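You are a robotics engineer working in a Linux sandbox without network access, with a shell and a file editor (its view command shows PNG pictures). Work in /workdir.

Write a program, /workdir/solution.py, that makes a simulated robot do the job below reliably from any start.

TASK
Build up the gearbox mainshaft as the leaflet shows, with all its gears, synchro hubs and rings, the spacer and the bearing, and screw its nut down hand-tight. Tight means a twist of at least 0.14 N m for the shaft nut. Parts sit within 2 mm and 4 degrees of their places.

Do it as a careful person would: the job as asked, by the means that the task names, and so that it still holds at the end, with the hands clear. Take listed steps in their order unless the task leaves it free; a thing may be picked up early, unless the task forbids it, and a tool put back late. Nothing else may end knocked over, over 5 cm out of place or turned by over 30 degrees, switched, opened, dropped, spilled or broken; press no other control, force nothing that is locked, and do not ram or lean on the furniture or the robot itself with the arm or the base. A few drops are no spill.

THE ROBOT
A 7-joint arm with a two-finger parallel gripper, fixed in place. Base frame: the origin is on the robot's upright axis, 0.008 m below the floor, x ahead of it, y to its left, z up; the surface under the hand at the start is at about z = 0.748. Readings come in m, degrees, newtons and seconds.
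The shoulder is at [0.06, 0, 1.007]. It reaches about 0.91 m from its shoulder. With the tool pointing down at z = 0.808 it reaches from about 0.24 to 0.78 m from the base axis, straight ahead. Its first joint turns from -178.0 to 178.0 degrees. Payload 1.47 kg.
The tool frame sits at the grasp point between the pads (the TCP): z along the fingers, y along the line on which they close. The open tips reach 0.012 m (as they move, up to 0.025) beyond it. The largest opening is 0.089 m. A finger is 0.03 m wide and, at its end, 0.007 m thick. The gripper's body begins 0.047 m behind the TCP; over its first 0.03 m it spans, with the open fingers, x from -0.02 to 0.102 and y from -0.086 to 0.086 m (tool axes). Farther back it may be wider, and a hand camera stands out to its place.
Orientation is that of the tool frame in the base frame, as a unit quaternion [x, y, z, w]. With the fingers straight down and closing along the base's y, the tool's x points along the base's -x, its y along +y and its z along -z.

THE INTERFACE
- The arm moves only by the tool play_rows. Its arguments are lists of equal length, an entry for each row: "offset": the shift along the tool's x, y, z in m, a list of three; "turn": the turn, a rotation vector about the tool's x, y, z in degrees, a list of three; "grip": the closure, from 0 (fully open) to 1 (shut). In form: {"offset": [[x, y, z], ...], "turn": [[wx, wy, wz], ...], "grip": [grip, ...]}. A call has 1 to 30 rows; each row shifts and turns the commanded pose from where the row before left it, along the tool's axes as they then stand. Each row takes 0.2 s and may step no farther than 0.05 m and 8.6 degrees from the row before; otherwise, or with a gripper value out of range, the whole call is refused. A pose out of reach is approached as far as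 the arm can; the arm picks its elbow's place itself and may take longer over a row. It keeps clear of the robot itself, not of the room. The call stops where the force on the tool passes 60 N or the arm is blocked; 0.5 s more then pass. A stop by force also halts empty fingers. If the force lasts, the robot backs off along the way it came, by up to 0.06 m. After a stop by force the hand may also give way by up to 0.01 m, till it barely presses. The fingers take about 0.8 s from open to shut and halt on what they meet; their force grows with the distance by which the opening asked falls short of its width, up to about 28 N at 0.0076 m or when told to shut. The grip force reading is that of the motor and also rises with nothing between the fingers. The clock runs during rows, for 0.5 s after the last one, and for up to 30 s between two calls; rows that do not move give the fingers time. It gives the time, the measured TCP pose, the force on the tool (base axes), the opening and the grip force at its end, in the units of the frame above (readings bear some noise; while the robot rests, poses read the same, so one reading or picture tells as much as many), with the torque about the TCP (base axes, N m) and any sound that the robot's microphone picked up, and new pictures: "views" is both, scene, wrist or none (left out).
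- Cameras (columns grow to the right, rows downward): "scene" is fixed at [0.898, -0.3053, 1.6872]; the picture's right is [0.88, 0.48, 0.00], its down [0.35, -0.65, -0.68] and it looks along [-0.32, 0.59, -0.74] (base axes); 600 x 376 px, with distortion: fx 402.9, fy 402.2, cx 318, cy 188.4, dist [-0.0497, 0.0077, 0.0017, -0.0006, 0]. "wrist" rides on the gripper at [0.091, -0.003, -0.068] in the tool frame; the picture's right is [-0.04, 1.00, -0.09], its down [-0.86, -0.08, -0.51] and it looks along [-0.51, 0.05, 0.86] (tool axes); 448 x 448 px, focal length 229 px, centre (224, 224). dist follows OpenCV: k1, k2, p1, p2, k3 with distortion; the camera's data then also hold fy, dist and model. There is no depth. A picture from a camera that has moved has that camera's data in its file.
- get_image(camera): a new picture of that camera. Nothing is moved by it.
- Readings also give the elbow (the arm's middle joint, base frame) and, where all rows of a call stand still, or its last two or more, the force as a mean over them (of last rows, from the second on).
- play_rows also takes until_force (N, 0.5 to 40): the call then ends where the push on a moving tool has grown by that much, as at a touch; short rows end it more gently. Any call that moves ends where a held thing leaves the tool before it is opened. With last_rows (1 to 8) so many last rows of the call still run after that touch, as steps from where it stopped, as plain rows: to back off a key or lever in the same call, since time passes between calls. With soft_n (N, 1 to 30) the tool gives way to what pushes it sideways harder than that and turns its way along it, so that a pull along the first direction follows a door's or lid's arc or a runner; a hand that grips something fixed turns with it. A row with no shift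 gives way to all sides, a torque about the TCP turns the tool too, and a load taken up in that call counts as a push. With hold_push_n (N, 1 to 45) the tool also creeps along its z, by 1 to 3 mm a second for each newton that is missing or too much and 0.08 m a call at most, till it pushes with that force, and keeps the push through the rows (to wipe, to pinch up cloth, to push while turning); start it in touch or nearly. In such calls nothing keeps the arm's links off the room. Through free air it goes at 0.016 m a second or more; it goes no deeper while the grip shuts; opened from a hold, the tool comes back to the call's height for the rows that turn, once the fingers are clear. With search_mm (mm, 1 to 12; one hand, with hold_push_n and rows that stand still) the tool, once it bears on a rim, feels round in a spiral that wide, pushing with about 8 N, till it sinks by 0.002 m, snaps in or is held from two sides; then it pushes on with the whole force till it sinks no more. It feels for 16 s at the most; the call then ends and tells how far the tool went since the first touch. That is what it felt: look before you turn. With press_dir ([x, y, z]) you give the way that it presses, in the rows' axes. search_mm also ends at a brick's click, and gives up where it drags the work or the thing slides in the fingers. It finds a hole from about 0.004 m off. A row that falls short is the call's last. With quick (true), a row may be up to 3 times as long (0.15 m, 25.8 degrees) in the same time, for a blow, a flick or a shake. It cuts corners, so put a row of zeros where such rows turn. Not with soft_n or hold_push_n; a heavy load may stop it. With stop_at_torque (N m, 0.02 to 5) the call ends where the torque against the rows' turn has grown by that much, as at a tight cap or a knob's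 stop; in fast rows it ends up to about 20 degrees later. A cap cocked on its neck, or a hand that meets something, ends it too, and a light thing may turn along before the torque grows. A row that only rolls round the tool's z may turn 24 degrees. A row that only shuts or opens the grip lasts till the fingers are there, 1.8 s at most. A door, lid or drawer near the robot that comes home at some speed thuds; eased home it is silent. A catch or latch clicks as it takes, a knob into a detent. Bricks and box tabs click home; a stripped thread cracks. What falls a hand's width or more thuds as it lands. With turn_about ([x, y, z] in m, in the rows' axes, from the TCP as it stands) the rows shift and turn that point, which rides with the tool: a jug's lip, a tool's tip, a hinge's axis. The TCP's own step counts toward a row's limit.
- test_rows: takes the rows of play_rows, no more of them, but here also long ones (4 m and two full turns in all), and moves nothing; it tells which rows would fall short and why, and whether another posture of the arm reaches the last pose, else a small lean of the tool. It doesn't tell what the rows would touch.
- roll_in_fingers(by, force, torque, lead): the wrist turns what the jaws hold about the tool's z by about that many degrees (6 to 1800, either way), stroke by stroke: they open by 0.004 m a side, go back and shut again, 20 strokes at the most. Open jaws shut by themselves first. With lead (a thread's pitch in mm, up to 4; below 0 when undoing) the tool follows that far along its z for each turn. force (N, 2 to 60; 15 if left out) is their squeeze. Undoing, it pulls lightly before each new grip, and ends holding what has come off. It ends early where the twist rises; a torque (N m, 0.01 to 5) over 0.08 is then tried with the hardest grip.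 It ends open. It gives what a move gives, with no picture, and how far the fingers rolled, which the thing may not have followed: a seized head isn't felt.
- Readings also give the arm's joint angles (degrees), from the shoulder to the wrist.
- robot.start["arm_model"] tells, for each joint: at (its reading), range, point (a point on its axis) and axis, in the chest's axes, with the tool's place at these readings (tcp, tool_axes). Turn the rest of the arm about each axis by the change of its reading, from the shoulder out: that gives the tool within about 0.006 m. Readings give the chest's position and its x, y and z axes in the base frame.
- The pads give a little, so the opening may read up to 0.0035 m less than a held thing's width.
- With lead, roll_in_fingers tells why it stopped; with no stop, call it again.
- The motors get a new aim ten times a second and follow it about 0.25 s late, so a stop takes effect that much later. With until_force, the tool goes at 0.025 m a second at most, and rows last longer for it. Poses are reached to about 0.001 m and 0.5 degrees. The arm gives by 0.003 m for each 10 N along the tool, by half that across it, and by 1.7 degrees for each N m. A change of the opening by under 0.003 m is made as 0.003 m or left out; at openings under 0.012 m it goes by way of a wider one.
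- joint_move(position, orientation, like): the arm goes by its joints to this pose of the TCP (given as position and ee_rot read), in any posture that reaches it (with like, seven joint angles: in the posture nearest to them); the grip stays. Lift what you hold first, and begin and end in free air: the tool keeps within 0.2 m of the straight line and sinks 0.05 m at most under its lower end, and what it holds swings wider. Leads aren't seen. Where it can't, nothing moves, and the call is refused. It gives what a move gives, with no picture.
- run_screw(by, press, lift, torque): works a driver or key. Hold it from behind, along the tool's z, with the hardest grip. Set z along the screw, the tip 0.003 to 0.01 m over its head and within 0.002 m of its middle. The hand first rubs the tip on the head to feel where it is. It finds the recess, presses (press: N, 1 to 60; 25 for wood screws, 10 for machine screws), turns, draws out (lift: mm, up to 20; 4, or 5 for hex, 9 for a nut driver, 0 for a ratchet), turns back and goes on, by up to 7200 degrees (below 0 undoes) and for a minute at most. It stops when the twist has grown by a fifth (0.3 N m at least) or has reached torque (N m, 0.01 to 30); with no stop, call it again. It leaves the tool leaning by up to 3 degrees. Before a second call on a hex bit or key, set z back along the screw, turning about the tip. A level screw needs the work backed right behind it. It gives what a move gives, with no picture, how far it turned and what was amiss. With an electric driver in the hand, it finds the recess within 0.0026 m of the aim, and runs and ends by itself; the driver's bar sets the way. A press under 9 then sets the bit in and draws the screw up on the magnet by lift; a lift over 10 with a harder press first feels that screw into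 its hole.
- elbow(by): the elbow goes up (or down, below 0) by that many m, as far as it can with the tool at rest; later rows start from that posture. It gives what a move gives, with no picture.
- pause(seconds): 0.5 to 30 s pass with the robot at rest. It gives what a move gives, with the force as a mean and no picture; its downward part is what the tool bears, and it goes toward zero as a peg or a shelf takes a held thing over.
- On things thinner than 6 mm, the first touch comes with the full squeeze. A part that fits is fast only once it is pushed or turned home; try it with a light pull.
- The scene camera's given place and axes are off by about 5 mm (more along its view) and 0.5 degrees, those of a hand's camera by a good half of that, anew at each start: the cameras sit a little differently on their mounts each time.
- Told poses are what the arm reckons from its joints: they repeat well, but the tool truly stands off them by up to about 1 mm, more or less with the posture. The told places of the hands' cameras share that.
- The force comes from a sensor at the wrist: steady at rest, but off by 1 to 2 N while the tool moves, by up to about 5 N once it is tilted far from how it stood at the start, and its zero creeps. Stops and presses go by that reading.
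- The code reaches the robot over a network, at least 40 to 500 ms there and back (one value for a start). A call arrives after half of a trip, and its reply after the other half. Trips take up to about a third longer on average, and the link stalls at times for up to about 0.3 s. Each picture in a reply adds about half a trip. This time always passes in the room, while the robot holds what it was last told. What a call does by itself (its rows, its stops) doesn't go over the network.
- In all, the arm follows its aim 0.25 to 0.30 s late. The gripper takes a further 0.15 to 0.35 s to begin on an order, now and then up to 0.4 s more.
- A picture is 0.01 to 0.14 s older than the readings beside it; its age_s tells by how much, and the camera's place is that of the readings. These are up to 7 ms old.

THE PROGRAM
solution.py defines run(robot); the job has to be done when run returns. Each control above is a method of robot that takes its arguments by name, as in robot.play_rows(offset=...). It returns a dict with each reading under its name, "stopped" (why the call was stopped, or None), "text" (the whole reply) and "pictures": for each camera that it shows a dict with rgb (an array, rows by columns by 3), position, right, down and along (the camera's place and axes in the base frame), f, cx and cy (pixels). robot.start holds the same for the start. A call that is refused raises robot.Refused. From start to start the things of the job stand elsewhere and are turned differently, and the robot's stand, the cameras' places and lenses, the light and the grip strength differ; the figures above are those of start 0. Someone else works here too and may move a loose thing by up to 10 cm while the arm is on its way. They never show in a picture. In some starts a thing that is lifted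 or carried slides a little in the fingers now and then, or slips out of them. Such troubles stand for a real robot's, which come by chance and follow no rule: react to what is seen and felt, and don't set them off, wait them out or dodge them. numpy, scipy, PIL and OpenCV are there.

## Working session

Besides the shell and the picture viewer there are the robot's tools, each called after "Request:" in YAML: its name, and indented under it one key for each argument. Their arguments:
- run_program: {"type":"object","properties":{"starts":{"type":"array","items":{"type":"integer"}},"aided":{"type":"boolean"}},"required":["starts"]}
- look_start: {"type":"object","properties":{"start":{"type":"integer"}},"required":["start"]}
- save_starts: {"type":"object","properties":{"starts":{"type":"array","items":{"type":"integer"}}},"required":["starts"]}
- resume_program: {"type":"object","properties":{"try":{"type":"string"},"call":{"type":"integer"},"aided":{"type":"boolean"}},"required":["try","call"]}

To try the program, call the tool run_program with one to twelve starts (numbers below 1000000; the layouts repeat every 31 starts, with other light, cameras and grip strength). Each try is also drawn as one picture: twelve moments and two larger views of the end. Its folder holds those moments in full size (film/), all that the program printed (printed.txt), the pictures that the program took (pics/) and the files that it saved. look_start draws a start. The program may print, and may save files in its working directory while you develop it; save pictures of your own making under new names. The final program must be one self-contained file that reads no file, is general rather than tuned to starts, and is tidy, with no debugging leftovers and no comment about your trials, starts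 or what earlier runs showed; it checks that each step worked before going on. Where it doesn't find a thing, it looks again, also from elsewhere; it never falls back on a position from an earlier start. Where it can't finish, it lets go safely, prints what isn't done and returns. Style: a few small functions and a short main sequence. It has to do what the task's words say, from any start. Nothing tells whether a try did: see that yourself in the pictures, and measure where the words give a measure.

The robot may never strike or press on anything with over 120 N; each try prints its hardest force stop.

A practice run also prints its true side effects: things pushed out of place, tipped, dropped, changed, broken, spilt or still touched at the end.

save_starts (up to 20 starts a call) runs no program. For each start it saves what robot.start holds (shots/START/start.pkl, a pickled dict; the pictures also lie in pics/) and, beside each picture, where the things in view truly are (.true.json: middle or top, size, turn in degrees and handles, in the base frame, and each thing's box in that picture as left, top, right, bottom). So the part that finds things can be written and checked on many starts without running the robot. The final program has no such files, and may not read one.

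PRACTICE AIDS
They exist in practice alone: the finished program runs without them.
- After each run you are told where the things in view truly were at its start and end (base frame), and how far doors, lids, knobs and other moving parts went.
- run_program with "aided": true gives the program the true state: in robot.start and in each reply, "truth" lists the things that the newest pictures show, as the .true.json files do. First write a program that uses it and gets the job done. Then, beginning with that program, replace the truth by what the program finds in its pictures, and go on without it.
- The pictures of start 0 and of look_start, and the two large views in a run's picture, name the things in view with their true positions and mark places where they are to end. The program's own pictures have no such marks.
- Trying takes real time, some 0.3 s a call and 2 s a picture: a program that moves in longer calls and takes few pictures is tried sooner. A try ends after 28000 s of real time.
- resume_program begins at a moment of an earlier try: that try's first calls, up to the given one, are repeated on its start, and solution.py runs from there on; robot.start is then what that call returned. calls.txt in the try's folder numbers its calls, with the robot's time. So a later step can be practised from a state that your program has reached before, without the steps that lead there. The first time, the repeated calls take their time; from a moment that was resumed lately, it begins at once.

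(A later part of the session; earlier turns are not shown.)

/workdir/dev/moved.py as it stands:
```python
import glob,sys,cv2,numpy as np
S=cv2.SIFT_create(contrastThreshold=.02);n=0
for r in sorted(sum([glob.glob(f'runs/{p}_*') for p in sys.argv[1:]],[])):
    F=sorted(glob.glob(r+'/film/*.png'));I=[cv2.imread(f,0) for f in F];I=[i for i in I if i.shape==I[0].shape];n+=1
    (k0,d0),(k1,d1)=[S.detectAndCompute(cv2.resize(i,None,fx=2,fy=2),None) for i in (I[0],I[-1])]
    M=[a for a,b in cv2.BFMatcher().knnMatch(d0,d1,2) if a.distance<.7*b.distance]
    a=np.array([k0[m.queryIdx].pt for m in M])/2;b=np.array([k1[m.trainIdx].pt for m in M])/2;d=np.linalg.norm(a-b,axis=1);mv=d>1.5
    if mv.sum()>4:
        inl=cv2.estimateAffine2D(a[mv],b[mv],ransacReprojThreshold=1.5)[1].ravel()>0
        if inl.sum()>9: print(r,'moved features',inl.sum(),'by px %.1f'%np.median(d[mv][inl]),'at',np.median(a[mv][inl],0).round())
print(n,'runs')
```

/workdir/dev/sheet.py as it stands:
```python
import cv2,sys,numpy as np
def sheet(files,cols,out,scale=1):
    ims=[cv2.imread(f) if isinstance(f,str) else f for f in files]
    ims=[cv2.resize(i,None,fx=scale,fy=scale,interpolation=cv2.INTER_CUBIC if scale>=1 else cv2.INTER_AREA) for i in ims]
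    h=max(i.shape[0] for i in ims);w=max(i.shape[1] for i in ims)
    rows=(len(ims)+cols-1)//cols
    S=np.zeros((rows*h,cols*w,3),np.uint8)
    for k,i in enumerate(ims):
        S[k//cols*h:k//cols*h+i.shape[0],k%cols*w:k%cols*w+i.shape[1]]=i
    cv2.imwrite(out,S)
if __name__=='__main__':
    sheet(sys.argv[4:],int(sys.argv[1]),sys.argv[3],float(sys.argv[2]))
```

Request:
run_program:
  starts: [310,316,322,328,331,332,333,334,335,337,338,339]

```text
start 310: the program ran to its end; ended at 1230 s after 480 calls; force stops 0; side effects: none; picture: runs/041_start310/film.png
truly, at the start (base frame, m): red ringed gear middle [0.276, 0.409, 0.761], turned -134.0 degrees; synchro ring middle [0.387, 0.649, 0.753], turned -159.0 degrees; black synchro hub middle [0.437, 0.289, 0.759], turned 135.0 degrees; synchro ring middle [0.532, 0.538, 0.753], turned -141.0 degrees; yellow ringed gear middle [0.765, 0.219, 0.765], turned 155.0 degrees; spacer collar middle [0.195, 0.513, 0.753], turned 33.0 degrees; green ringed gear middle [0.517, 0.294, 0.76], turned -20.0 degrees; synchro ring middle [0.648, 0.202, 0.753], turned -4.0 degrees; silver synchro hub middle [0.322, 0.568, 0.759], turned 26.0 degrees; synchro ring middle [0.643, 0.286, 0.753], turned -95.0 degrees; blue ringed gear middle [0.689, 0.378, 0.76], turned 116.0 degrees; ball bearing middle [0.779, 0.083, 0.755], turned -86.0 degrees; shaft nut middle [0.379, 0.465, 0.755], turned 83.0 degrees
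truly, at the end (base frame, m): red ringed gear middle [0.477, 0.413, 0.796], turned -76.0 degrees; synchro ring middle [0.477, 0.413, 0.807], turned -170.0 degrees; black synchro hub middle [0.477, 0.413, 0.82], turned 147.0 degrees; synchro ring middle [0.477, 0.413, 0.832], turned -145.0 degrees; yellow ringed gear middle [0.477, 0.413, 0.848], turned -163.0 degrees; green ringed gear middle [0.477, 0.413, 0.887], turned -36.0 degrees; synchro ring middle [0.478, 0.413, 0.922], turned 31.0 degrees; silver synchro hub middle [0.477, 0.413, 0.911], turned 29.0 degrees; synchro ring middle [0.477, 0.414, 0.898], turned -107.0 degrees; blue ringed gear middle [0.477, 0.413, 0.934], turned 150.0 degrees; ball bearing middle [0.477, 0.413, 0.953], turned -31.0 degrees; shaft nut middle [0.477, 0.413, 0.968], turned -133.0 degrees
The mainshaft is built up and its nut is tight.

start 316: the program ran to its end; ended at 1224 s after 534 calls; force stops 0; side effects: none; picture: runs/041_start316/film.png
truly, at the start (base frame, m): red ringed gear middle [0.501, 0.046, 0.747], turned 118.0 degrees; synchro ring middle [0.291, 0.315, 0.739], turned -28.0 degrees; black synchro hub middle [0.583, -0.07, 0.745], turned -173.0 degrees; synchro ring middle [0.151, 0.504, 0.739], turned 107.0 degrees; yellow ringed gear middle [0.558, 0.276, 0.751], turned 162.0 degrees; spacer collar middle [0.432, 0.231, 0.739], turned 48.0 degrees; green ringed gear middle [0.302, 0.626, 0.746], turned 29.0 degrees; synchro ring middle [0.364, 0.18, 0.739], turned 25.0 degrees; silver synchro hub middle [0.633, 0.043, 0.745], turned 127.0 degrees; synchro ring middle [0.49, 0.398, 0.739], turned -30.0 degrees; blue ringed gear middle [0.314, 0.421, 0.746], turned -141.0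 degrees; ball bearing middle [0.185, 0.724, 0.741], turned -151.0 degrees; shaft nut middle [0.228, 0.404, 0.741], turned 40.0 degrees
truly, at the end (base frame, m): red ringed gear middle [0.412, 0.351, 0.783], turned 72.0 degrees; yellow ringed gear middle [0.412, 0.351, 0.834], turned 152.0 degrees; green ringed gear middle [0.412, 0.351, 0.873], turned -1.0 degrees; synchro ring middle [0.412, 0.352, 0.909], turned -76.0 degrees; silver synchro hub middle [0.412, 0.351, 0.897], turned -179.0 degrees; blue ringed gear middle [0.412, 0.351, 0.92], turned -91.0 degrees; ball bearing middle [0.412, 0.351, 0.939], turned 158.0 degrees; shaft nut middle [0.412, 0.351, 0.954], turned -90.0 degrees
synchro ring: the jaws missed it
The mainshaft is built up and its nut is tight.

start 322: the program ran to its end; ended at 1249 s after 472 calls; force stops 0; side effects: none; picture: runs/041_start322/film.png
truly, at the start (base frame, m): red ringed gear middle [0.615, -0.267, 0.759], turned 45.0 degrees; synchro ring middle [0.424, 0.009, 0.751], turned 153.0 degrees; black synchro hub middle [0.673, 0.13, 0.757], turned -154.0 degrees; synchro ring middle [0.228, 0.478, 0.751], turned 87.0 degrees; yellow ringed gear middle [0.224, 0.351, 0.763], turned -89.0 degrees; spacer collar middle [0.18, 0.288, 0.751], turned 127.0 degrees; green ringed gear middle [0.322, 0.259, 0.758], turned 178.0 degrees; synchro ring middle [0.496, 0.315, 0.751], turned -179.0 degrees; silver synchro hub middle [0.327, 0.407, 0.757], turned -103.0 degrees; synchro ring middle [0.614, 0.191, 0.751], turned 73.0 degrees; blue ringed gear middle [0.378, 0.094, 0.758], turned 54.0 degrees; ball bearing middle [0.471, -0.071, 0.753], turned -76.0 degrees; shaft nut middle [0.659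, -0.011, 0.753], turned -175.0 degrees
truly, at the end (base frame, m): red ringed gear middle [0.44, 0.216, 0.796], turned 85.0 degrees; synchro ring middle [0.44, 0.216, 0.925], turned -65.0 degrees; black synchro hub middle [0.44, 0.215, 0.82], turned -118.0 degrees; synchro ring middle [0.44, 0.215, 0.807], turned 102.0 degrees; yellow ringed gear middle [0.44, 0.216, 0.849], turned 117.0 degrees; green ringed gear middle [0.44, 0.215, 0.889], turned -154.0 degrees; synchro ring middle [0.44, 0.215, 0.832], turned 76.0 degrees; silver synchro hub middle [0.44, 0.216, 0.913], turned -177.0 degrees; synchro ring middle [0.44, 0.216, 0.9], turned 66.0 degrees; blue ringed gear middle [0.44, 0.215, 0.937], turned -24.0 degrees; ball bearing middle [0.44, 0.216, 0.957], turned 82.0 degrees; shaft nut middle [0.44, 0.215, 0.972], turned -103.0 degrees
The mainshaft is built up and its nut is tight.

start 328: the program ran to its end; ended at 1001 s after 528 calls; force stops 0; side effects: gb first on the floor; gb ring0 on the floor; picture: runs/041_start328/film.png
truly, at the start (base frame, m): red ringed gear middle [0.414, 0.47, 0.758], turned -45.0 degrees; synchro ring middle [0.32, 0.382, 0.751], turned 34.0 degrees; black synchro hub middle [0.606, 0.205, 0.756], turned -79.0 degrees; synchro ring middle [0.255, 0.472, 0.751], turned 163.0 degrees; yellow ringed gear middle [0.732, 0.158, 0.762], turned -47.0 degrees; spacer collar middle [0.649, 0.089, 0.751], turned 154.0 degrees; green ringed gear middle [0.505, 0.159, 0.758], turned -146.0 degrees; synchro ring middle [0.567, 0.093, 0.751], turned -153.0 degrees; silver synchro hub middle [0.324, 0.592, 0.756], turned -61.0 degrees; synchro ring middle [0.797, 0.053, 0.751], turned -41.0 degrees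; blue ringed gear middle [0.241, 0.656, 0.758], turned -18.0 degrees; ball bearing middle [0.574, 0.338, 0.753], turned -180.0 degrees; shaft nut middle [0.384, 0.246, 0.753], turned 167.0 degrees
truly, at the end (base frame, m): red ringed gear middle [-0.058, 0.278, 0.018], turned 154.0 degrees; black synchro hub middle [0.606, 0.205, 0.756], turned -79.0 degrees; synchro ring middle [0.196, 0.487, 0.751], turned -155.0 degrees; yellow ringed gear middle [0.732, 0.158, 0.762], turned -47.0 degrees; spacer collar middle [0.649, 0.089, 0.751], turned 154.0 degrees; green ringed gear middle [0.505, 0.159, 0.758], turned -146.0 degrees; synchro ring middle [0.567, 0.093, 0.751], turned -153.0 degrees; silver synchro hub middle [0.324, 0.592, 0.756], turned -61.0 degrees; synchro ring middle [0.797, 0.053, 0.751], turned -41.0 degrees; blue ringed gear middle [0.241, 0.656, 0.758], turned -18.0 degrees; ball bearing middle [0.574, 0.338, 0.753], turned -180.0 degrees; shaft nut middle [0.384, 0.246, 0.753], turned 167.0 degrees
red gear: stopped in row 12: the held thing left the tool; the commanded pose is now the measured one
red gear: stopped in row 4: the held thing left the tool; the commanded pose is now the measured one
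Giving up: the red gear is not to be found lying where the hand can take it
Not done: red gear, synchro ring, black hub, synchro ring, yellow gear, spacer collar, green gear, synchro ring, silver hub, synchro ring, blue gear, ball bearing, shaft nut.

start 331: the program ran to its end; ended at 1274 s after 519 calls; force stops 0; side effects: none; picture: runs/041_start331/film.png
truly, at the start (base frame, m): red ringed gear middle [0.581, 0.228, 0.761], turned 76.0 degrees; synchro ring middle [0.412, 0.546, 0.753], turned -139.0 degrees; black synchro hub middle [0.418, 0.342, 0.759], turned -141.0 degrees; synchro ring middle [0.474, 0.22, 0.753], turned 115.0 degrees; yellow ringed gear middle [0.317, 0.469, 0.766], turned -25.0 degrees; spacer collar middle [0.248, 0.558, 0.753], turned 6.0 degrees; green ringed gear middle [0.389, 0.674, 0.761], turned -56.0 degrees; synchro ring middle [0.641, 0.426, 0.753], turned -26.0 degrees; silver synchro hub middle [0.86, 0.017, 0.759], turned -56.0 degrees; synchro ring middle [0.727, -0.066, 0.753], turned 109.0 degrees; blue ringed gear middle [0.68, 0.124, 0.761], turned 125.0 degrees; ball bearing middle [0.547, 0.122, 0.755], turned -92.0 degrees; shaft nut middle [0.458, 0.487, 0.755], turned 94.0 degrees
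truly, at the end (base frame, m): red ringed gear middle [0.553, 0.347, 0.8], turned 64.0 degrees; yellow ringed gear middle [0.552, 0.347, 0.857], turned -88.0 degrees; green ringed gear middle [0.552, 0.348, 0.9], turned -66.0 degrees; silver synchro hub middle [0.552, 0.347, 0.925], turned -56.0 degrees; synchro ring middle [0.552, 0.347, 0.938], turned 154.0 degrees; blue ringed gear middle [0.552, 0.347, 0.95], turned 145.0 degrees; ball bearing middle [0.552, 0.347, 0.972], turned -122.0 degrees; shaft nut middle [0.552, 0.347, 0.988], turned 112.0 degrees
The mainshaft is built up and its nut is tight.

start 332: the program ran to its end; ended at 1102 s after 467 calls; force stops 0; side effects: none; picture: runs/041_start332/film.png
truly, at the start (base frame, m): red ringed gear middle [0.373, 0.508, 0.743], turned -91.0 degrees; synchro ring middle [0.327, 0.275, 0.735], turned 134.0 degrees; black synchro hub middle [0.737, 0.147, 0.741], turned 43.0 degrees; synchro ring middle [0.232, 0.375, 0.735], turned -142.0 degrees; yellow ringed gear middle [0.253, 0.491, 0.747], turned 90.0 degrees; spacer collar middle [0.637, 0.037, 0.735], turned 69.0 degrees; green ringed gear middle [0.368, 0.365, 0.742], turned -96.0 degrees; synchro ring middle [0.411, 0.193, 0.735], turned -169.0 degrees; silver synchro hub middle [0.565, 0.199, 0.741], turned 157.0 degrees; synchro ring middle [0.775, -0.028, 0.735], turned -17.0 degrees; blue ringed gear middle [0.877, 0.07, 0.742], turned -78.0 degrees; ball bearing middle [0.248, 0.584, 0.737], turned 141.0 degrees; shaft nut middle [0.503, 0.128, 0.737], turned 65.0 degrees
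truly, at the end (base frame, m): red ringed gear middle [0.5, 0.284, 0.778], turned -133.0 degrees; black synchro hub middle [0.5, 0.284, 0.801], turned 17.0 degrees; synchro ring middle [0.5, 0.284, 0.789], turned 95.0 degrees; yellow ringed gear middle [0.5, 0.284, 0.828], turned 94.0 degrees; green ringed gear middle [0.5, 0.284, 0.867], turned -51.0 degrees; synchro ring middle [0.5, 0.284, 0.877], turned 169.0 degrees; silver synchro hub middle [0.5, 0.284, 0.89], turned 134.0 degrees; synchro ring middle [0.5, 0.284, 0.901], turned 9.0 degrees; blue ringed gear middle [0.5, 0.284, 0.913], turned -73.0 degrees; ball bearing middle [0.5, 0.284, 0.931], turned 92.0 degrees; shaft nut middle [0.5, 0.284, 0.946], turned -146.0 degrees
The mainshaft is built up and its nut is tight.

start 333: the program ran to its end; ended at 1400 s after 560 calls; force stops 0; side effects: none; picture: runs/041_start333/film.png
truly, at the start (base frame, m): red ringed gear middle [0.545, 0.35, 0.745], turned 69.0 degrees; synchro ring middle [0.315, 0.537, 0.736], turned -120.0 degrees; black synchro hub middle [0.255, 0.401, 0.743], turned 87.0 degrees; synchro ring middle [0.485, 0.422, 0.736], turned 127.0 degrees; yellow ringed gear middle [0.576, 0.053, 0.749], turned -174.0 degrees; spacer collar middle [0.482, 0.148, 0.736], turned -7.0 degrees; green ringed gear middle [0.269, 0.273, 0.744], turned -157.0 degrees; synchro ring middle [0.745, -0.036, 0.736], turned -47.0 degrees; silver synchro hub middle [0.371, 0.141, 0.743], turned 160.0 degrees; synchro ring middle [0.592, 0.237, 0.736], turned -47.0 degrees; blue ringed gear middle [0.352, 0.373, 0.744], turned -137.0 degrees; ball bearing middle [0.336, 0.619, 0.738], turned -74.0 degrees; shaft nut middle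 [0.39, 0.491, 0.738], turned 17.0 degrees
truly, at the end (base frame, m): red ringed gear middle [0.432, 0.289, 0.783], turned 83.0 degrees; yellow ringed gear middle [0.432, 0.289, 0.839], turned -105.0 degrees; green ringed gear middle [0.432, 0.289, 0.882], turned -91.0 degrees; synchro ring middle [0.433, 0.288, 0.92], turned 2.0 degrees; silver synchro hub middle [0.432, 0.289, 0.907], turned 67.0 degrees; blue ringed gear middle [0.432, 0.289, 0.933], turned -86.0 degrees; ball bearing middle [0.432, 0.289, 0.954], turned -119.0 degrees; shaft nut middle [0.432, 0.289, 0.97], turned 128.0 degrees
synchro ring: stopped in row 14: the held thing left the tool; the commanded pose is now the measured one
The mainshaft is built up and its nut is tight.

start 334: the program ran to its end; ended at 1295 s after 531 calls; force stops 0; side effects: none; picture: runs/041_start334/film.png
truly, at the start (base frame, m): red ringed gear middle [0.798, -0.087, 0.763], turned -157.0 degrees; synchro ring middle [0.321, 0.284, 0.755], turned 128.0 degrees; black synchro hub middle [0.136, 0.554, 0.761], turned 148.0 degrees; synchro ring middle [0.569, 0.343, 0.755], turned 7.0 degrees; yellow ringed gear middle [0.426, 0.513, 0.768], turned -5.0 degrees; spacer collar middle [0.563, 0.051, 0.755], turned 10.0 degrees; green ringed gear middle [0.648, 0.278, 0.763], turned 103.0 degrees; synchro ring middle [0.304, 0.379, 0.755], turned -60.0 degrees; silver synchro hub middle [0.227, 0.598, 0.761], turned 128.0 degrees; synchro ring middle [0.684, 0.185, 0.755], turned -136.0 degrees; blue ringed gear middle [0.393, 0.218, 0.763], turned -43.0 degrees; ball bearing middle [0.602, 0.124, 0.757], turned -28.0 degrees; shaft nut middle [0.623, -0.019, 0.757], turned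 162.0 degrees
truly, at the end (base frame, m): red ringed gear middle [0.53, 0.233, 0.802], turned -140.0 degrees; black synchro hub middle [0.53, 0.234, 0.828], turned 70.0 degrees; synchro ring middle [0.529, 0.234, 0.911], turned 13.0 degrees; yellow ringed gear middle [0.529, 0.233, 0.858], turned -48.0 degrees; green ringed gear middle [0.529, 0.234, 0.9], turned 133.0 degrees; synchro ring middle [0.53, 0.233, 0.814], turned -170.0 degrees; silver synchro hub middle [0.53, 0.233, 0.925], turned 70.0 degrees; synchro ring middle [0.53, 0.232, 0.938], turned -167.0 degrees; blue ringed gear middle [0.53, 0.233, 0.95], turned 12.0 degrees; ball bearing middle [0.53, 0.233, 0.971], turned -62.0 degrees; shaft nut middle [0.529, 0.233, 0.988], turned -11.0 degrees
synchro ring: the jaws missed it
synchro ring: stopped in row 7: the held thing left the tool; the commanded pose is now the measured one
The mainshaft is built up and its nut is tight.

start 335: the program ran to its end; ended at 1232 s after 519 calls; force stops 1, the hardest at 62 N; side effects: none; picture: runs/041_start335/film.png
truly, at the start (base frame, m): red ringed gear middle [0.361, 0.363, 0.76], turned 115.0 degrees; synchro ring middle [0.458, 0.11, 0.753], turned 171.0 degrees; black synchro hub middle [0.555, 0.006, 0.758], turned -111.0 degrees; synchro ring middle [0.296, 0.457, 0.753], turned 7.0 degrees; yellow ringed gear middle [0.349, 0.589, 0.764], turned 18.0 degrees; spacer collar middle [0.423, 0.439, 0.753], turned -100.0 degrees; green ringed gear middle [0.671, 0.248, 0.759], turned -29.0 degrees; synchro ring middle [0.585, 0.082, 0.753], turned 58.0 degrees; silver synchro hub middle [0.755, -0.119, 0.758], turned 54.0 degrees; synchro ring middle [0.73,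 -0.024, 0.753], turned -15.0 degrees; blue ringed gear middle [0.73, 0.126, 0.759], turned -62.0 degrees; ball bearing middle [0.897, 0.012, 0.754], turned 13.0 degrees; shaft nut middle [0.404, 0.275, 0.754], turned -108.0 degrees
truly, at the end (base frame, m): red ringed gear middle [0.524, 0.28, 0.793], turned 2.0 degrees; black synchro hub middle [0.524, 0.28, 0.815], turned -113.0 degrees; synchro ring middle [0.524, 0.28, 0.803], turned 30.0 degrees; yellow ringed gear middle [0.524, 0.28, 0.841], turned -8.0 degrees; green ringed gear middle [0.524, 0.28, 0.878], turned -23.0 degrees; synchro ring middle [0.525, 0.281, 0.888], turned 41.0 degrees; silver synchro hub middle [0.524, 0.28, 0.9], turned 126.0 degrees; synchro ring middle [0.524, 0.28, 0.911], turned 10.0 degrees; blue ringed gear middle [0.524, 0.28, 0.921], turned -34.0 degrees; ball bearing middle [0.524, 0.28, 0.939], turned 10.0 degrees; shaft nut middle [0.524, 0.28, 0.953], turned 136.0 degrees
red gear: the jaws missed it
The mainshaft is built up and its nut is tight.

start 337: the program ran to its end; ended at 1141 s after 494 calls; force stops 1, the hardest at 61 N; side effects: none; picture: runs/041_start337/film.png
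truly, at the start (base frame, m): red ringed gear middle [0.465, 0.502, 0.757], turned 22.0 degrees; synchro ring middle [0.349, 0.343, 0.749], turned -172.0 degrees; black synchro hub middle [0.448, 0.093, 0.755], turned 159.0 degrees; synchro ring middle [0.393, 0.179, 0.749], turned 71.0 degrees; yellow ringed gear middle [0.711, -0.093, 0.761], turned -41.0 degrees; spacer collar middle [0.671, 0.046, 0.749], turned -177.0 degrees; green ringed gear middle [0.691, 0.265, 0.757], turned -92.0 degrees; synchro ring middle [0.323, 0.46, 0.749], turned 99.0 degrees; silver synchro hub middle [0.797, 0.07, 0.755], turned 142.0 degrees; synchro ring middle [0.615, -0.198, 0.749], turned -11.0 degrees; blue ringed gear middle [0.437, 0.37, 0.757], turned -128.0 degrees; ball bearing middle [0.372, 0.583, 0.751], turned 15.0 degrees; shaft nut middle [0.548, 0.412, 0.751], turned -102.0 degrees
truly, at the end (base frame, m): red ringed gear middle [0.556, 0.201, 0.794], turned -8.0 degrees; yellow ringed gear middle [0.556, 0.201, 0.847], turned -24.0 degrees; green ringed gear middle [0.555, 0.202, 0.887], turned -79.0 degrees; silver synchro hub middle [0.555, 0.201, 0.911], turned -178.0 degrees; synchro ring middle [0.555, 0.201, 0.924], turned 6.0 degrees; blue ringed gear middle [0.556, 0.201, 0.935], turned -101.0 degrees; ball bearing middle [0.556, 0.201, 0.955], turned -24.0 degrees; shaft nut middle [0.555, 0.201, 0.971], turned -81.0 degrees
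The mainshaft is built up and its nut is tight.

start 338: the program ran to its end; ended at 1546 s after 692 calls; force stops 0; side effects: none; picture: runs/041_start338/film.png
truly, at the start (base frame, m): red ringed gear middle [0.243, 0.374, 0.75], turned -150.0 degrees; synchro ring middle [0.349, 0.343, 0.742], turned 147.0 degrees; black synchro hub middle [0.484, 0.533, 0.748], turned -92.0 degrees; synchro ring middle [0.399, 0.566, 0.742], turned 38.0 degrees; yellow ringed gear middle [0.064, 0.522, 0.754], turned 41.0 degrees; spacer collar middle [0.209, 0.575, 0.742], turned 112.0 degrees; green ringed gear middle [0.688, 0.132, 0.749], turned -152.0 degrees; synchro ring middle [0.274, 0.455, 0.742], turned -175.0 degrees; silver synchro hub middle [0.565, 0.218, 0.748], turned 59.0 degrees; synchro ring middle [0.507, 0.315, 0.742], turned 58.0 degrees; blue ringed gear middle [0.137, 0.797, 0.749], turned 129.0 degrees; ball bearing middle [0.615, 0.29, 0.744], turned -46.0 degrees; shaft nut middle [0.746, 0.331, 0.744], turned 113.0 degrees
truly, at the end (base frame, m): red ringed gear middle [0.397, 0.43, 0.786], turned -48.0 degrees; yellow ringed gear middle [0.397, 0.43, 0.84], turned -36.0 degrees; green ringed gear middle [0.396, 0.43, 0.88], turned -113.0 degrees; silver synchro hub middle [0.396, 0.431, 0.904], turned 85.0 degrees; synchro ring middle [0.397, 0.431, 0.916], turned 40.0 degrees; blue ringed gear middle [0.397, 0.431, 0.928], turned 126.0 degrees; ball bearing middle [0.396, 0.431, 0.948], turned -35.0 degrees; shaft nut middle [0.396, 0.43, 0.963], turned -180.0 degrees
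red gear: stopped in row 2: the held thing left the tool; the commanded pose is now the measured one
synchro ring: stopped in row 4: the held thing left the tool; the commanded pose is now the measured one
synchro ring: stopped in row 4: the held thing left the tool; the commanded pose is now the measured one
shaft nut: stopped in row 4: the held thing left the tool; the commanded pose is now the measured one
The mainshaft is built up and its nut is tight.

start 339: the program ran to its end; ended at 1540 s after 619 calls; force stops 0; side effects: none; picture: runs/041_start339/film.png
truly, at the start (base frame, m): red ringed gear middle [0.222, 0.451, 0.76], turned 139.0 degrees; synchro ring middle [0.475, 0.467, 0.751], turned 63.0 degrees; black synchro hub middle [0.559, -0.027, 0.758], turned 139.0 degrees; synchro ring middle [0.504, 0.382, 0.751], turned 134.0 degrees; yellow ringed gear middle [0.443, 0.131, 0.764], turned -9.0 degrees; spacer collar middle [0.68, 0.145, 0.751], turned -93.0 degrees; green ringed gear middle [0.323, 0.716, 0.759], turned 92.0 degrees; synchro ring middle [0.148, 0.703, 0.751], turned -58.0 degrees; silver synchro hub middle [0.335, 0.302, 0.758], turned 14.0 degrees; synchro ring middle [0.607, 0.231, 0.751], turned -75.0 degrees; blue ringed gear middle [0.45, 0.25, 0.759], turned -95.0 degrees; ball bearing middle [0.534, 0.297, 0.754], turned -99.0 degrees; shaft nut middle [0.212, 0.584, 0.754], turned 1.0 degrees
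truly, at the end (base frame, m): red ringed gear middle [0.4, 0.369, 0.798], turned -162.0 degrees; yellow ringed gear middle [0.4, 0.368, 0.852], turned 135.0 degrees; green ringed gear middle [0.4, 0.368, 0.894], turned 91.0 degrees; silver synchro hub middle [0.4, 0.368, 0.918], turned -1.0 degrees; synchro ring middle [0.4, 0.368, 0.931], turned -69.0 degrees; blue ringed gear middle [0.4, 0.368, 0.943], turned -163.0 degrees; ball bearing middle [0.4, 0.368, 0.964], turned -114.0 degrees; shaft nut middle [0.4, 0.368, 0.979], turned -64.0 degrees
red gear: stopped in row 8: the held thing left the tool; the commanded pose is now the measured one
black hub: the jaws missed it
shaft nut: stopped in row 4: the held thing left the tool; the commanded pose is now the measured one
The mainshaft is built up and its nut is tight.
```

```bash
cd /workdir && python3 dev/moved.py 041; ls runs/041_start328; cat runs/041_start328/printed.txt; wc -l solution.py src/*
```

```text
12 runs
calls.txt
film
film.png
pics
printed.txt
solution.py
red gear: stopped in row 12: the held thing left the tool; the commanded pose is now the measured one
red gear: stopped in row 4: the held thing left the tool; the commanded pose is now the measured one
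Giving up: the red gear is not to be found lying where the hand can take it
Not done: red gear, synchro ring, black hub, synchro ring, yellow gear, spacer collar, green gear, synchro ring, silver hub, synchro ring, blue gear, ball bearing, shaft nut.
  1189 solution.py
    81 src/a_head.py
   176 src/b_arm.py
   180 src/c_plan.py
   162 src/d_see.py
   271 src/e_find.py
   289 src/f_fit.py
    43 src/g_main.py
  2391 total
```

View /workdir/runs/041_start328/film.png

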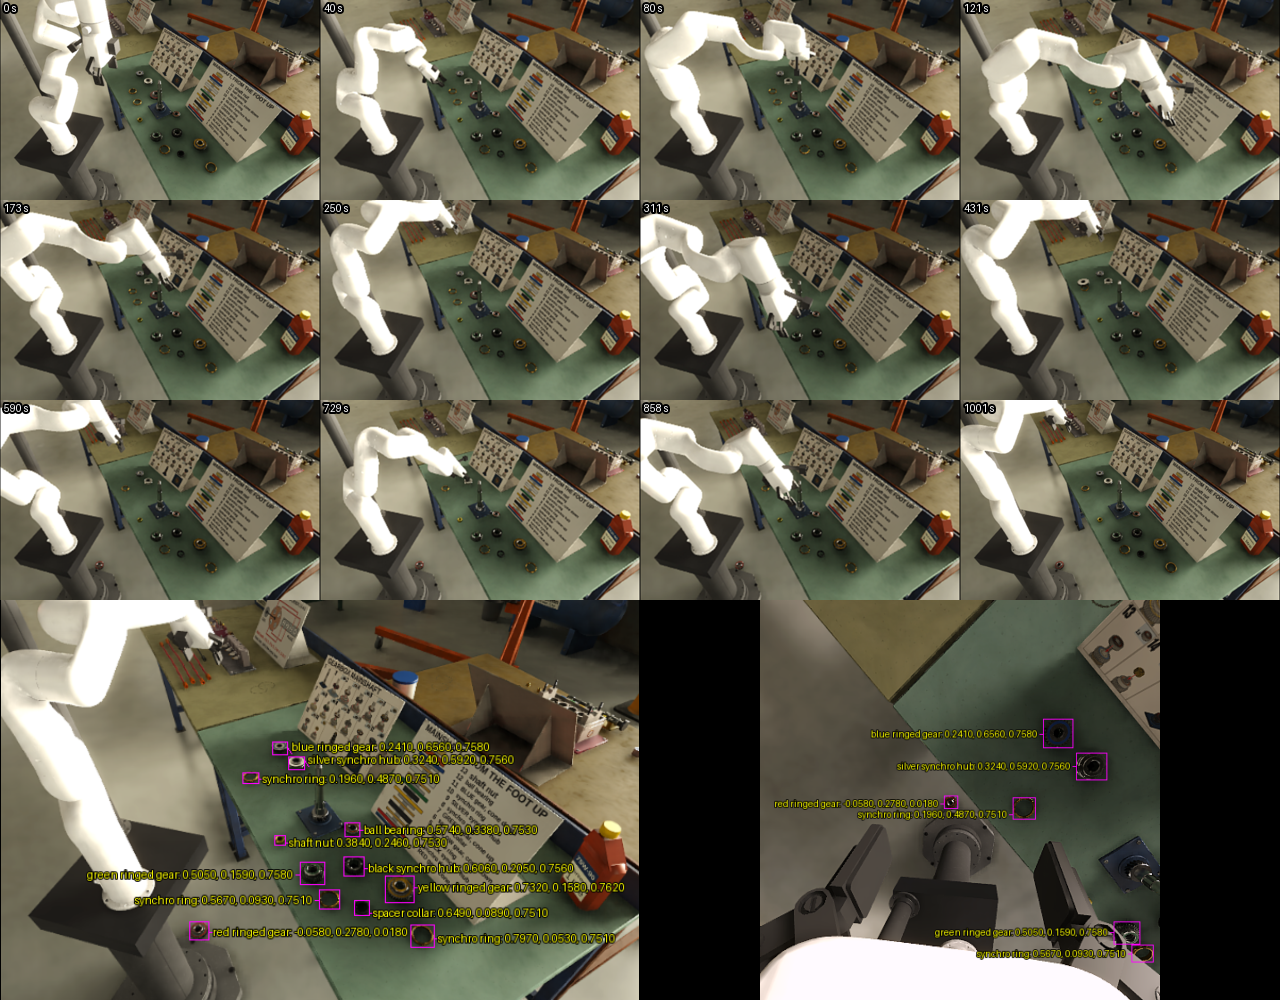

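```bash
cd /workdir && cut -c1-230 runs/041_start328/calls.txt | sed -n 1,170p; cat dev/seq.py; ls runs/041_start328/pics | head -150 | tr '\n' ' '
```

```text
1 3.5 s joint_move
2 4.5 s play_rows
3 6.6 s joint_move
4 8.4 s play_rows
5 10.3 s joint_move
6 12.1 s play_rows
7 14.7 s joint_move
8 16.4 s play_rows
9 17.6 s joint_move
10 18.5 s play_rows
11 20.6 s joint_move
12 22.3 s play_rows
13 24.1 s joint_move
14 25.2 s play_rows
15 27.7 s joint_move
16 28.7 s play_rows
17 32.7 s joint_move
18 35.5 s play_rows
19 40.3 s play_rows
20 43.7 s play_rows
21 46.1 s joint_move
22 47.9 s play_rows
23 52.7 s play_rows
24 54.3 s play_rows
25 56.9 s joint_move
26 58.7 s play_rows
27 60.0 s play_rows
28 60.8 s play_rows
29 61.6 s play_rows
30 62.4 s play_rows
31 66.0 s play_rows
32 68.4 s play_rows
33 69.2 s play_rows
34 71.7 s play_rows
35 72.4 s play_rows
36 74.4 s play_rows
37 79.5 s joint_move
38 80.5 s play_rows
39 81.9 s play_rows
40 82.7 s play_rows
41 83.4 s play_rows
42 87.0 s play_rows
43 89.5 s play_rows
44 90.3 s play_rows
45 92.6 s play_rows
46 93.4 s play_rows
47 95.4 s play_rows
48 99.6 s joint_move
49 101.4 s play_rows
50 102.4 s play_rows
51 103.4 s play_rows
52 106.5 s play_rows
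53 111.1 s joint_move
54 113.1 s play_rows
55 114.0 s play_rows
56 115.0 s play_rows
57 118.2 s play_rows
58 121.1 s joint_move
59 123.0 s play_rows
60 124.0 s play_rows
61 125.0 s play_rows
62 128.1 s play_rows
63 130.3 s joint_move
64 132.1 s play_rows
65 133.2 s play_rows
66 134.2 s play_rows
67 137.4 s play_rows
68 138.5 s joint_move
69 141.0 s play_rows
70 142.0 s play_rows
71 143.0 s play_rows
72 146.1 s play_rows
73 147.9 s joint_move
74 149.8 s play_rows
75 150.8 s play_rows
76 151.8 s play_rows
77 154.9 s play_rows
78 157.0 s joint_move
79 158.9 s play_rows
80 159.8 s play_rows
81 160.8 s play_rows
82 164.0 s play_rows
83 166.0 s joint_move
84 167.8 s play_rows
85 168.9 s play_rows
86 170.1 s play_rows
87 173.2 s play_rows
88 176.0 s joint_move
89 178.5 s play_rows
90 179.7 s play_rows
91 180.7 s play_rows
92 183.8 s play_rows
93 185.3 s joint_move
94 187.1 s play_rows
95 188.1 s play_rows
96 189.1 s play_rows
97 193.0 s play_rows
98 195.8 s joint_move
99 197.6 s play_rows
100 198.7 s play_rows
101 199.7 s play_rows
102 202.9 s play_rows
103 204.9 s joint_move
104 207.5 s play_rows
105 208.5 s play_rows
106 209.4 s play_rows
107 213.4 s play_rows
108 216.2 s joint_move
109 218.8 s play_rows
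110 219.9 s play_rows
111 220.9 s play_rows
112 224.1 s play_rows
113 225.4 s joint_move
114 227.2 s play_rows
115 228.1 s play_rows
116 229.1 s play_rows
117 232.2 s play_rows
118 234.5 s joint_move
119 236.2 s play_rows
120 237.2 s play_rows
121 239.0 s play_rows
122 250.2 s play_rows
123 252.1 s joint_move
124 254.7 s play_rows
125 255.7 s play_rows
126 256.6 s play_rows
127 260.1 s play_rows
128 262.4 s joint_move
129 264.4 s play_rows
130 265.1 s play_rows
131 265.9 s play_rows
132 266.7 s play_rows
133 271.1 s play_rows
134 271.9 s play_rows
135 272.6 s play_rows
136 274.5 s play_rows
137 275.9 s play_rows
138 278.8 s play_rows
139 279.8 s play_rows
140 281.6 s play_rows
141 283.0 s play_rows
142 283.8 s joint_move
143 285.2 s play_rows
144 286.6 s play_rows
145 287.4 s play_rows
146 288.2 s play_rows
147 294.8 s play_rows
148 301.3 s play_rows
149 303.7 s play_rows
150 306.7 s play_rows
151 309.4 s joint_move
152 311.2 s play_rows
153 312.1 s play_rows
154 314.2 s joint_move
155 315.9 s play_rows
156 318.0 s joint_move
157 319.7 s play_rows
158 321.8 s joint_move
159 323.5 s play_rows
160 325.6 s joint_move
161 327.3 s play_rows
162 331.0 s joint_move
163 332.8 s play_rows
164 333.8 s play_rows
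165 334.7 s play_rows
166 337.9 s play_rows
167 339.9 s joint_move
168 341.7 s play_rows
169 342.7 s play_rows
170 343.6 s play_rows
import glob,json,sys,numpy as np,cv2
sys.path.insert(0,'dev')
from sheet import sheet
run,a,b=sys.argv[1],int(sys.argv[2]),int(sys.argv[3]);out=[]
for f in sorted(glob.glob(f'runs/{run}/pics/*wrist.png'),key=lambda f:int(f.split('/')[-1].split('_')[0])):
    n=int(f.split('/')[-1].split('_')[0])
    if a<=n<=b:
        p=json.load(open(f[:-3]+'json'))['position'];im=cv2.imread(f)
        cv2.putText(im,'%d %.2f %.2f %.2f'%(n,*p),(4,440),0,1,(0,0,255),2);out.append(im)
print(len(out));sheet(out,8,'dev/s2.png',float(sys.argv[4]) if sys.argv[4:] else .42)
000_scene.json 000_scene.png 000_wrist.json 000_wrist.png 002_wrist.json 002_wrist.png 005_wrist.json 005_wrist.png 007_wrist.json 007_wrist.png 010_wrist.json 010_wrist.png 013_wrist.json 013_wrist.png 015_wrist.json 015_wrist.png 018_wrist.json 018_wrist.png 020_wrist.json 020_wrist.png 066_wrist.json 066_wrist.png 073_wrist.json 073_wrist.png 079_wrist.json 079_wrist.png 085_wrist.json 085_wrist.png 091_wrist.json 091_wrist.png 097_wrist.json 097_wrist.png 103_wrist.json 103_wrist.png 109_wrist.json 109_wrist.png 115_wrist.json 115_wrist.png 121_wrist.json 121_wrist.png 127_wrist.json 127_wrist.png 133_wrist.json 133_wrist.png 139_wrist.json 139_wrist.png 144_wrist.json 144_wrist.png 150_wrist.json 150_wrist.png 156_wrist.json 156_wrist.png 187_wrist.json 187_wrist.png 189_wrist.json 189_wrist.png 191_wrist.json 191_wrist.png 193_wrist.json 193_wrist.png 195_wrist.json 195_wrist.png 200_wrist.json 200_wrist.png 205_wrist.json 205_wrist.png 209_wrist.json 209_wrist.png 211_wrist.json 211_wrist.png 213_wrist.json 213_wrist.png 215_wrist.json 215_wrist.png 217_wrist.json 217_wrist.png 222_wrist.json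 222_wrist.png 227_wrist.json 227_wrist.png 230_wrist.json 230_wrist.png 233_wrist.json 233_wrist.png 235_wrist.json 235_wrist.png 237_wrist.json 237_wrist.png 239_wrist.json 239_wrist.png 243_wrist.json 243_wrist.png 249_wrist.json 249_wrist.png 252_wrist.json 252_wrist.png 254_wrist.json 254_wrist.png 256_wrist.json 256_wrist.png 259_wrist.json 259_wrist.png 261_wrist.json 261_wrist.png 265_wrist.json 265_wrist.png 270_wrist.json 270_wrist.png 299_wrist.json 299_wrist.png 303_wrist.json 303_wrist.png 305_wrist.json 305_wrist.png 307_wrist.json 307_wrist.png 309_wrist.json 309_wrist.png 311_wrist.json 311_wrist.png 316_wrist.json 316_wrist.png 321_wrist.json 321_wrist.png 326_wrist.json 326_wrist.png 329_wrist.json 329_wrist.png 331_wrist.json 331_wrist.png 334_wrist.json 334_wrist.png 336_wrist.json 336_wrist.png 338_wrist.json 338_wrist.png 342_wrist.json 342_wrist.png 345_wrist.json 345_wrist.png 347_wrist.json 347_wrist.png 349_wrist.json 349_wrist.png 352_wrist.json 352_wrist.png 354_wrist.json 354_wrist.png 358_wrist.json 358_wrist.png 
```

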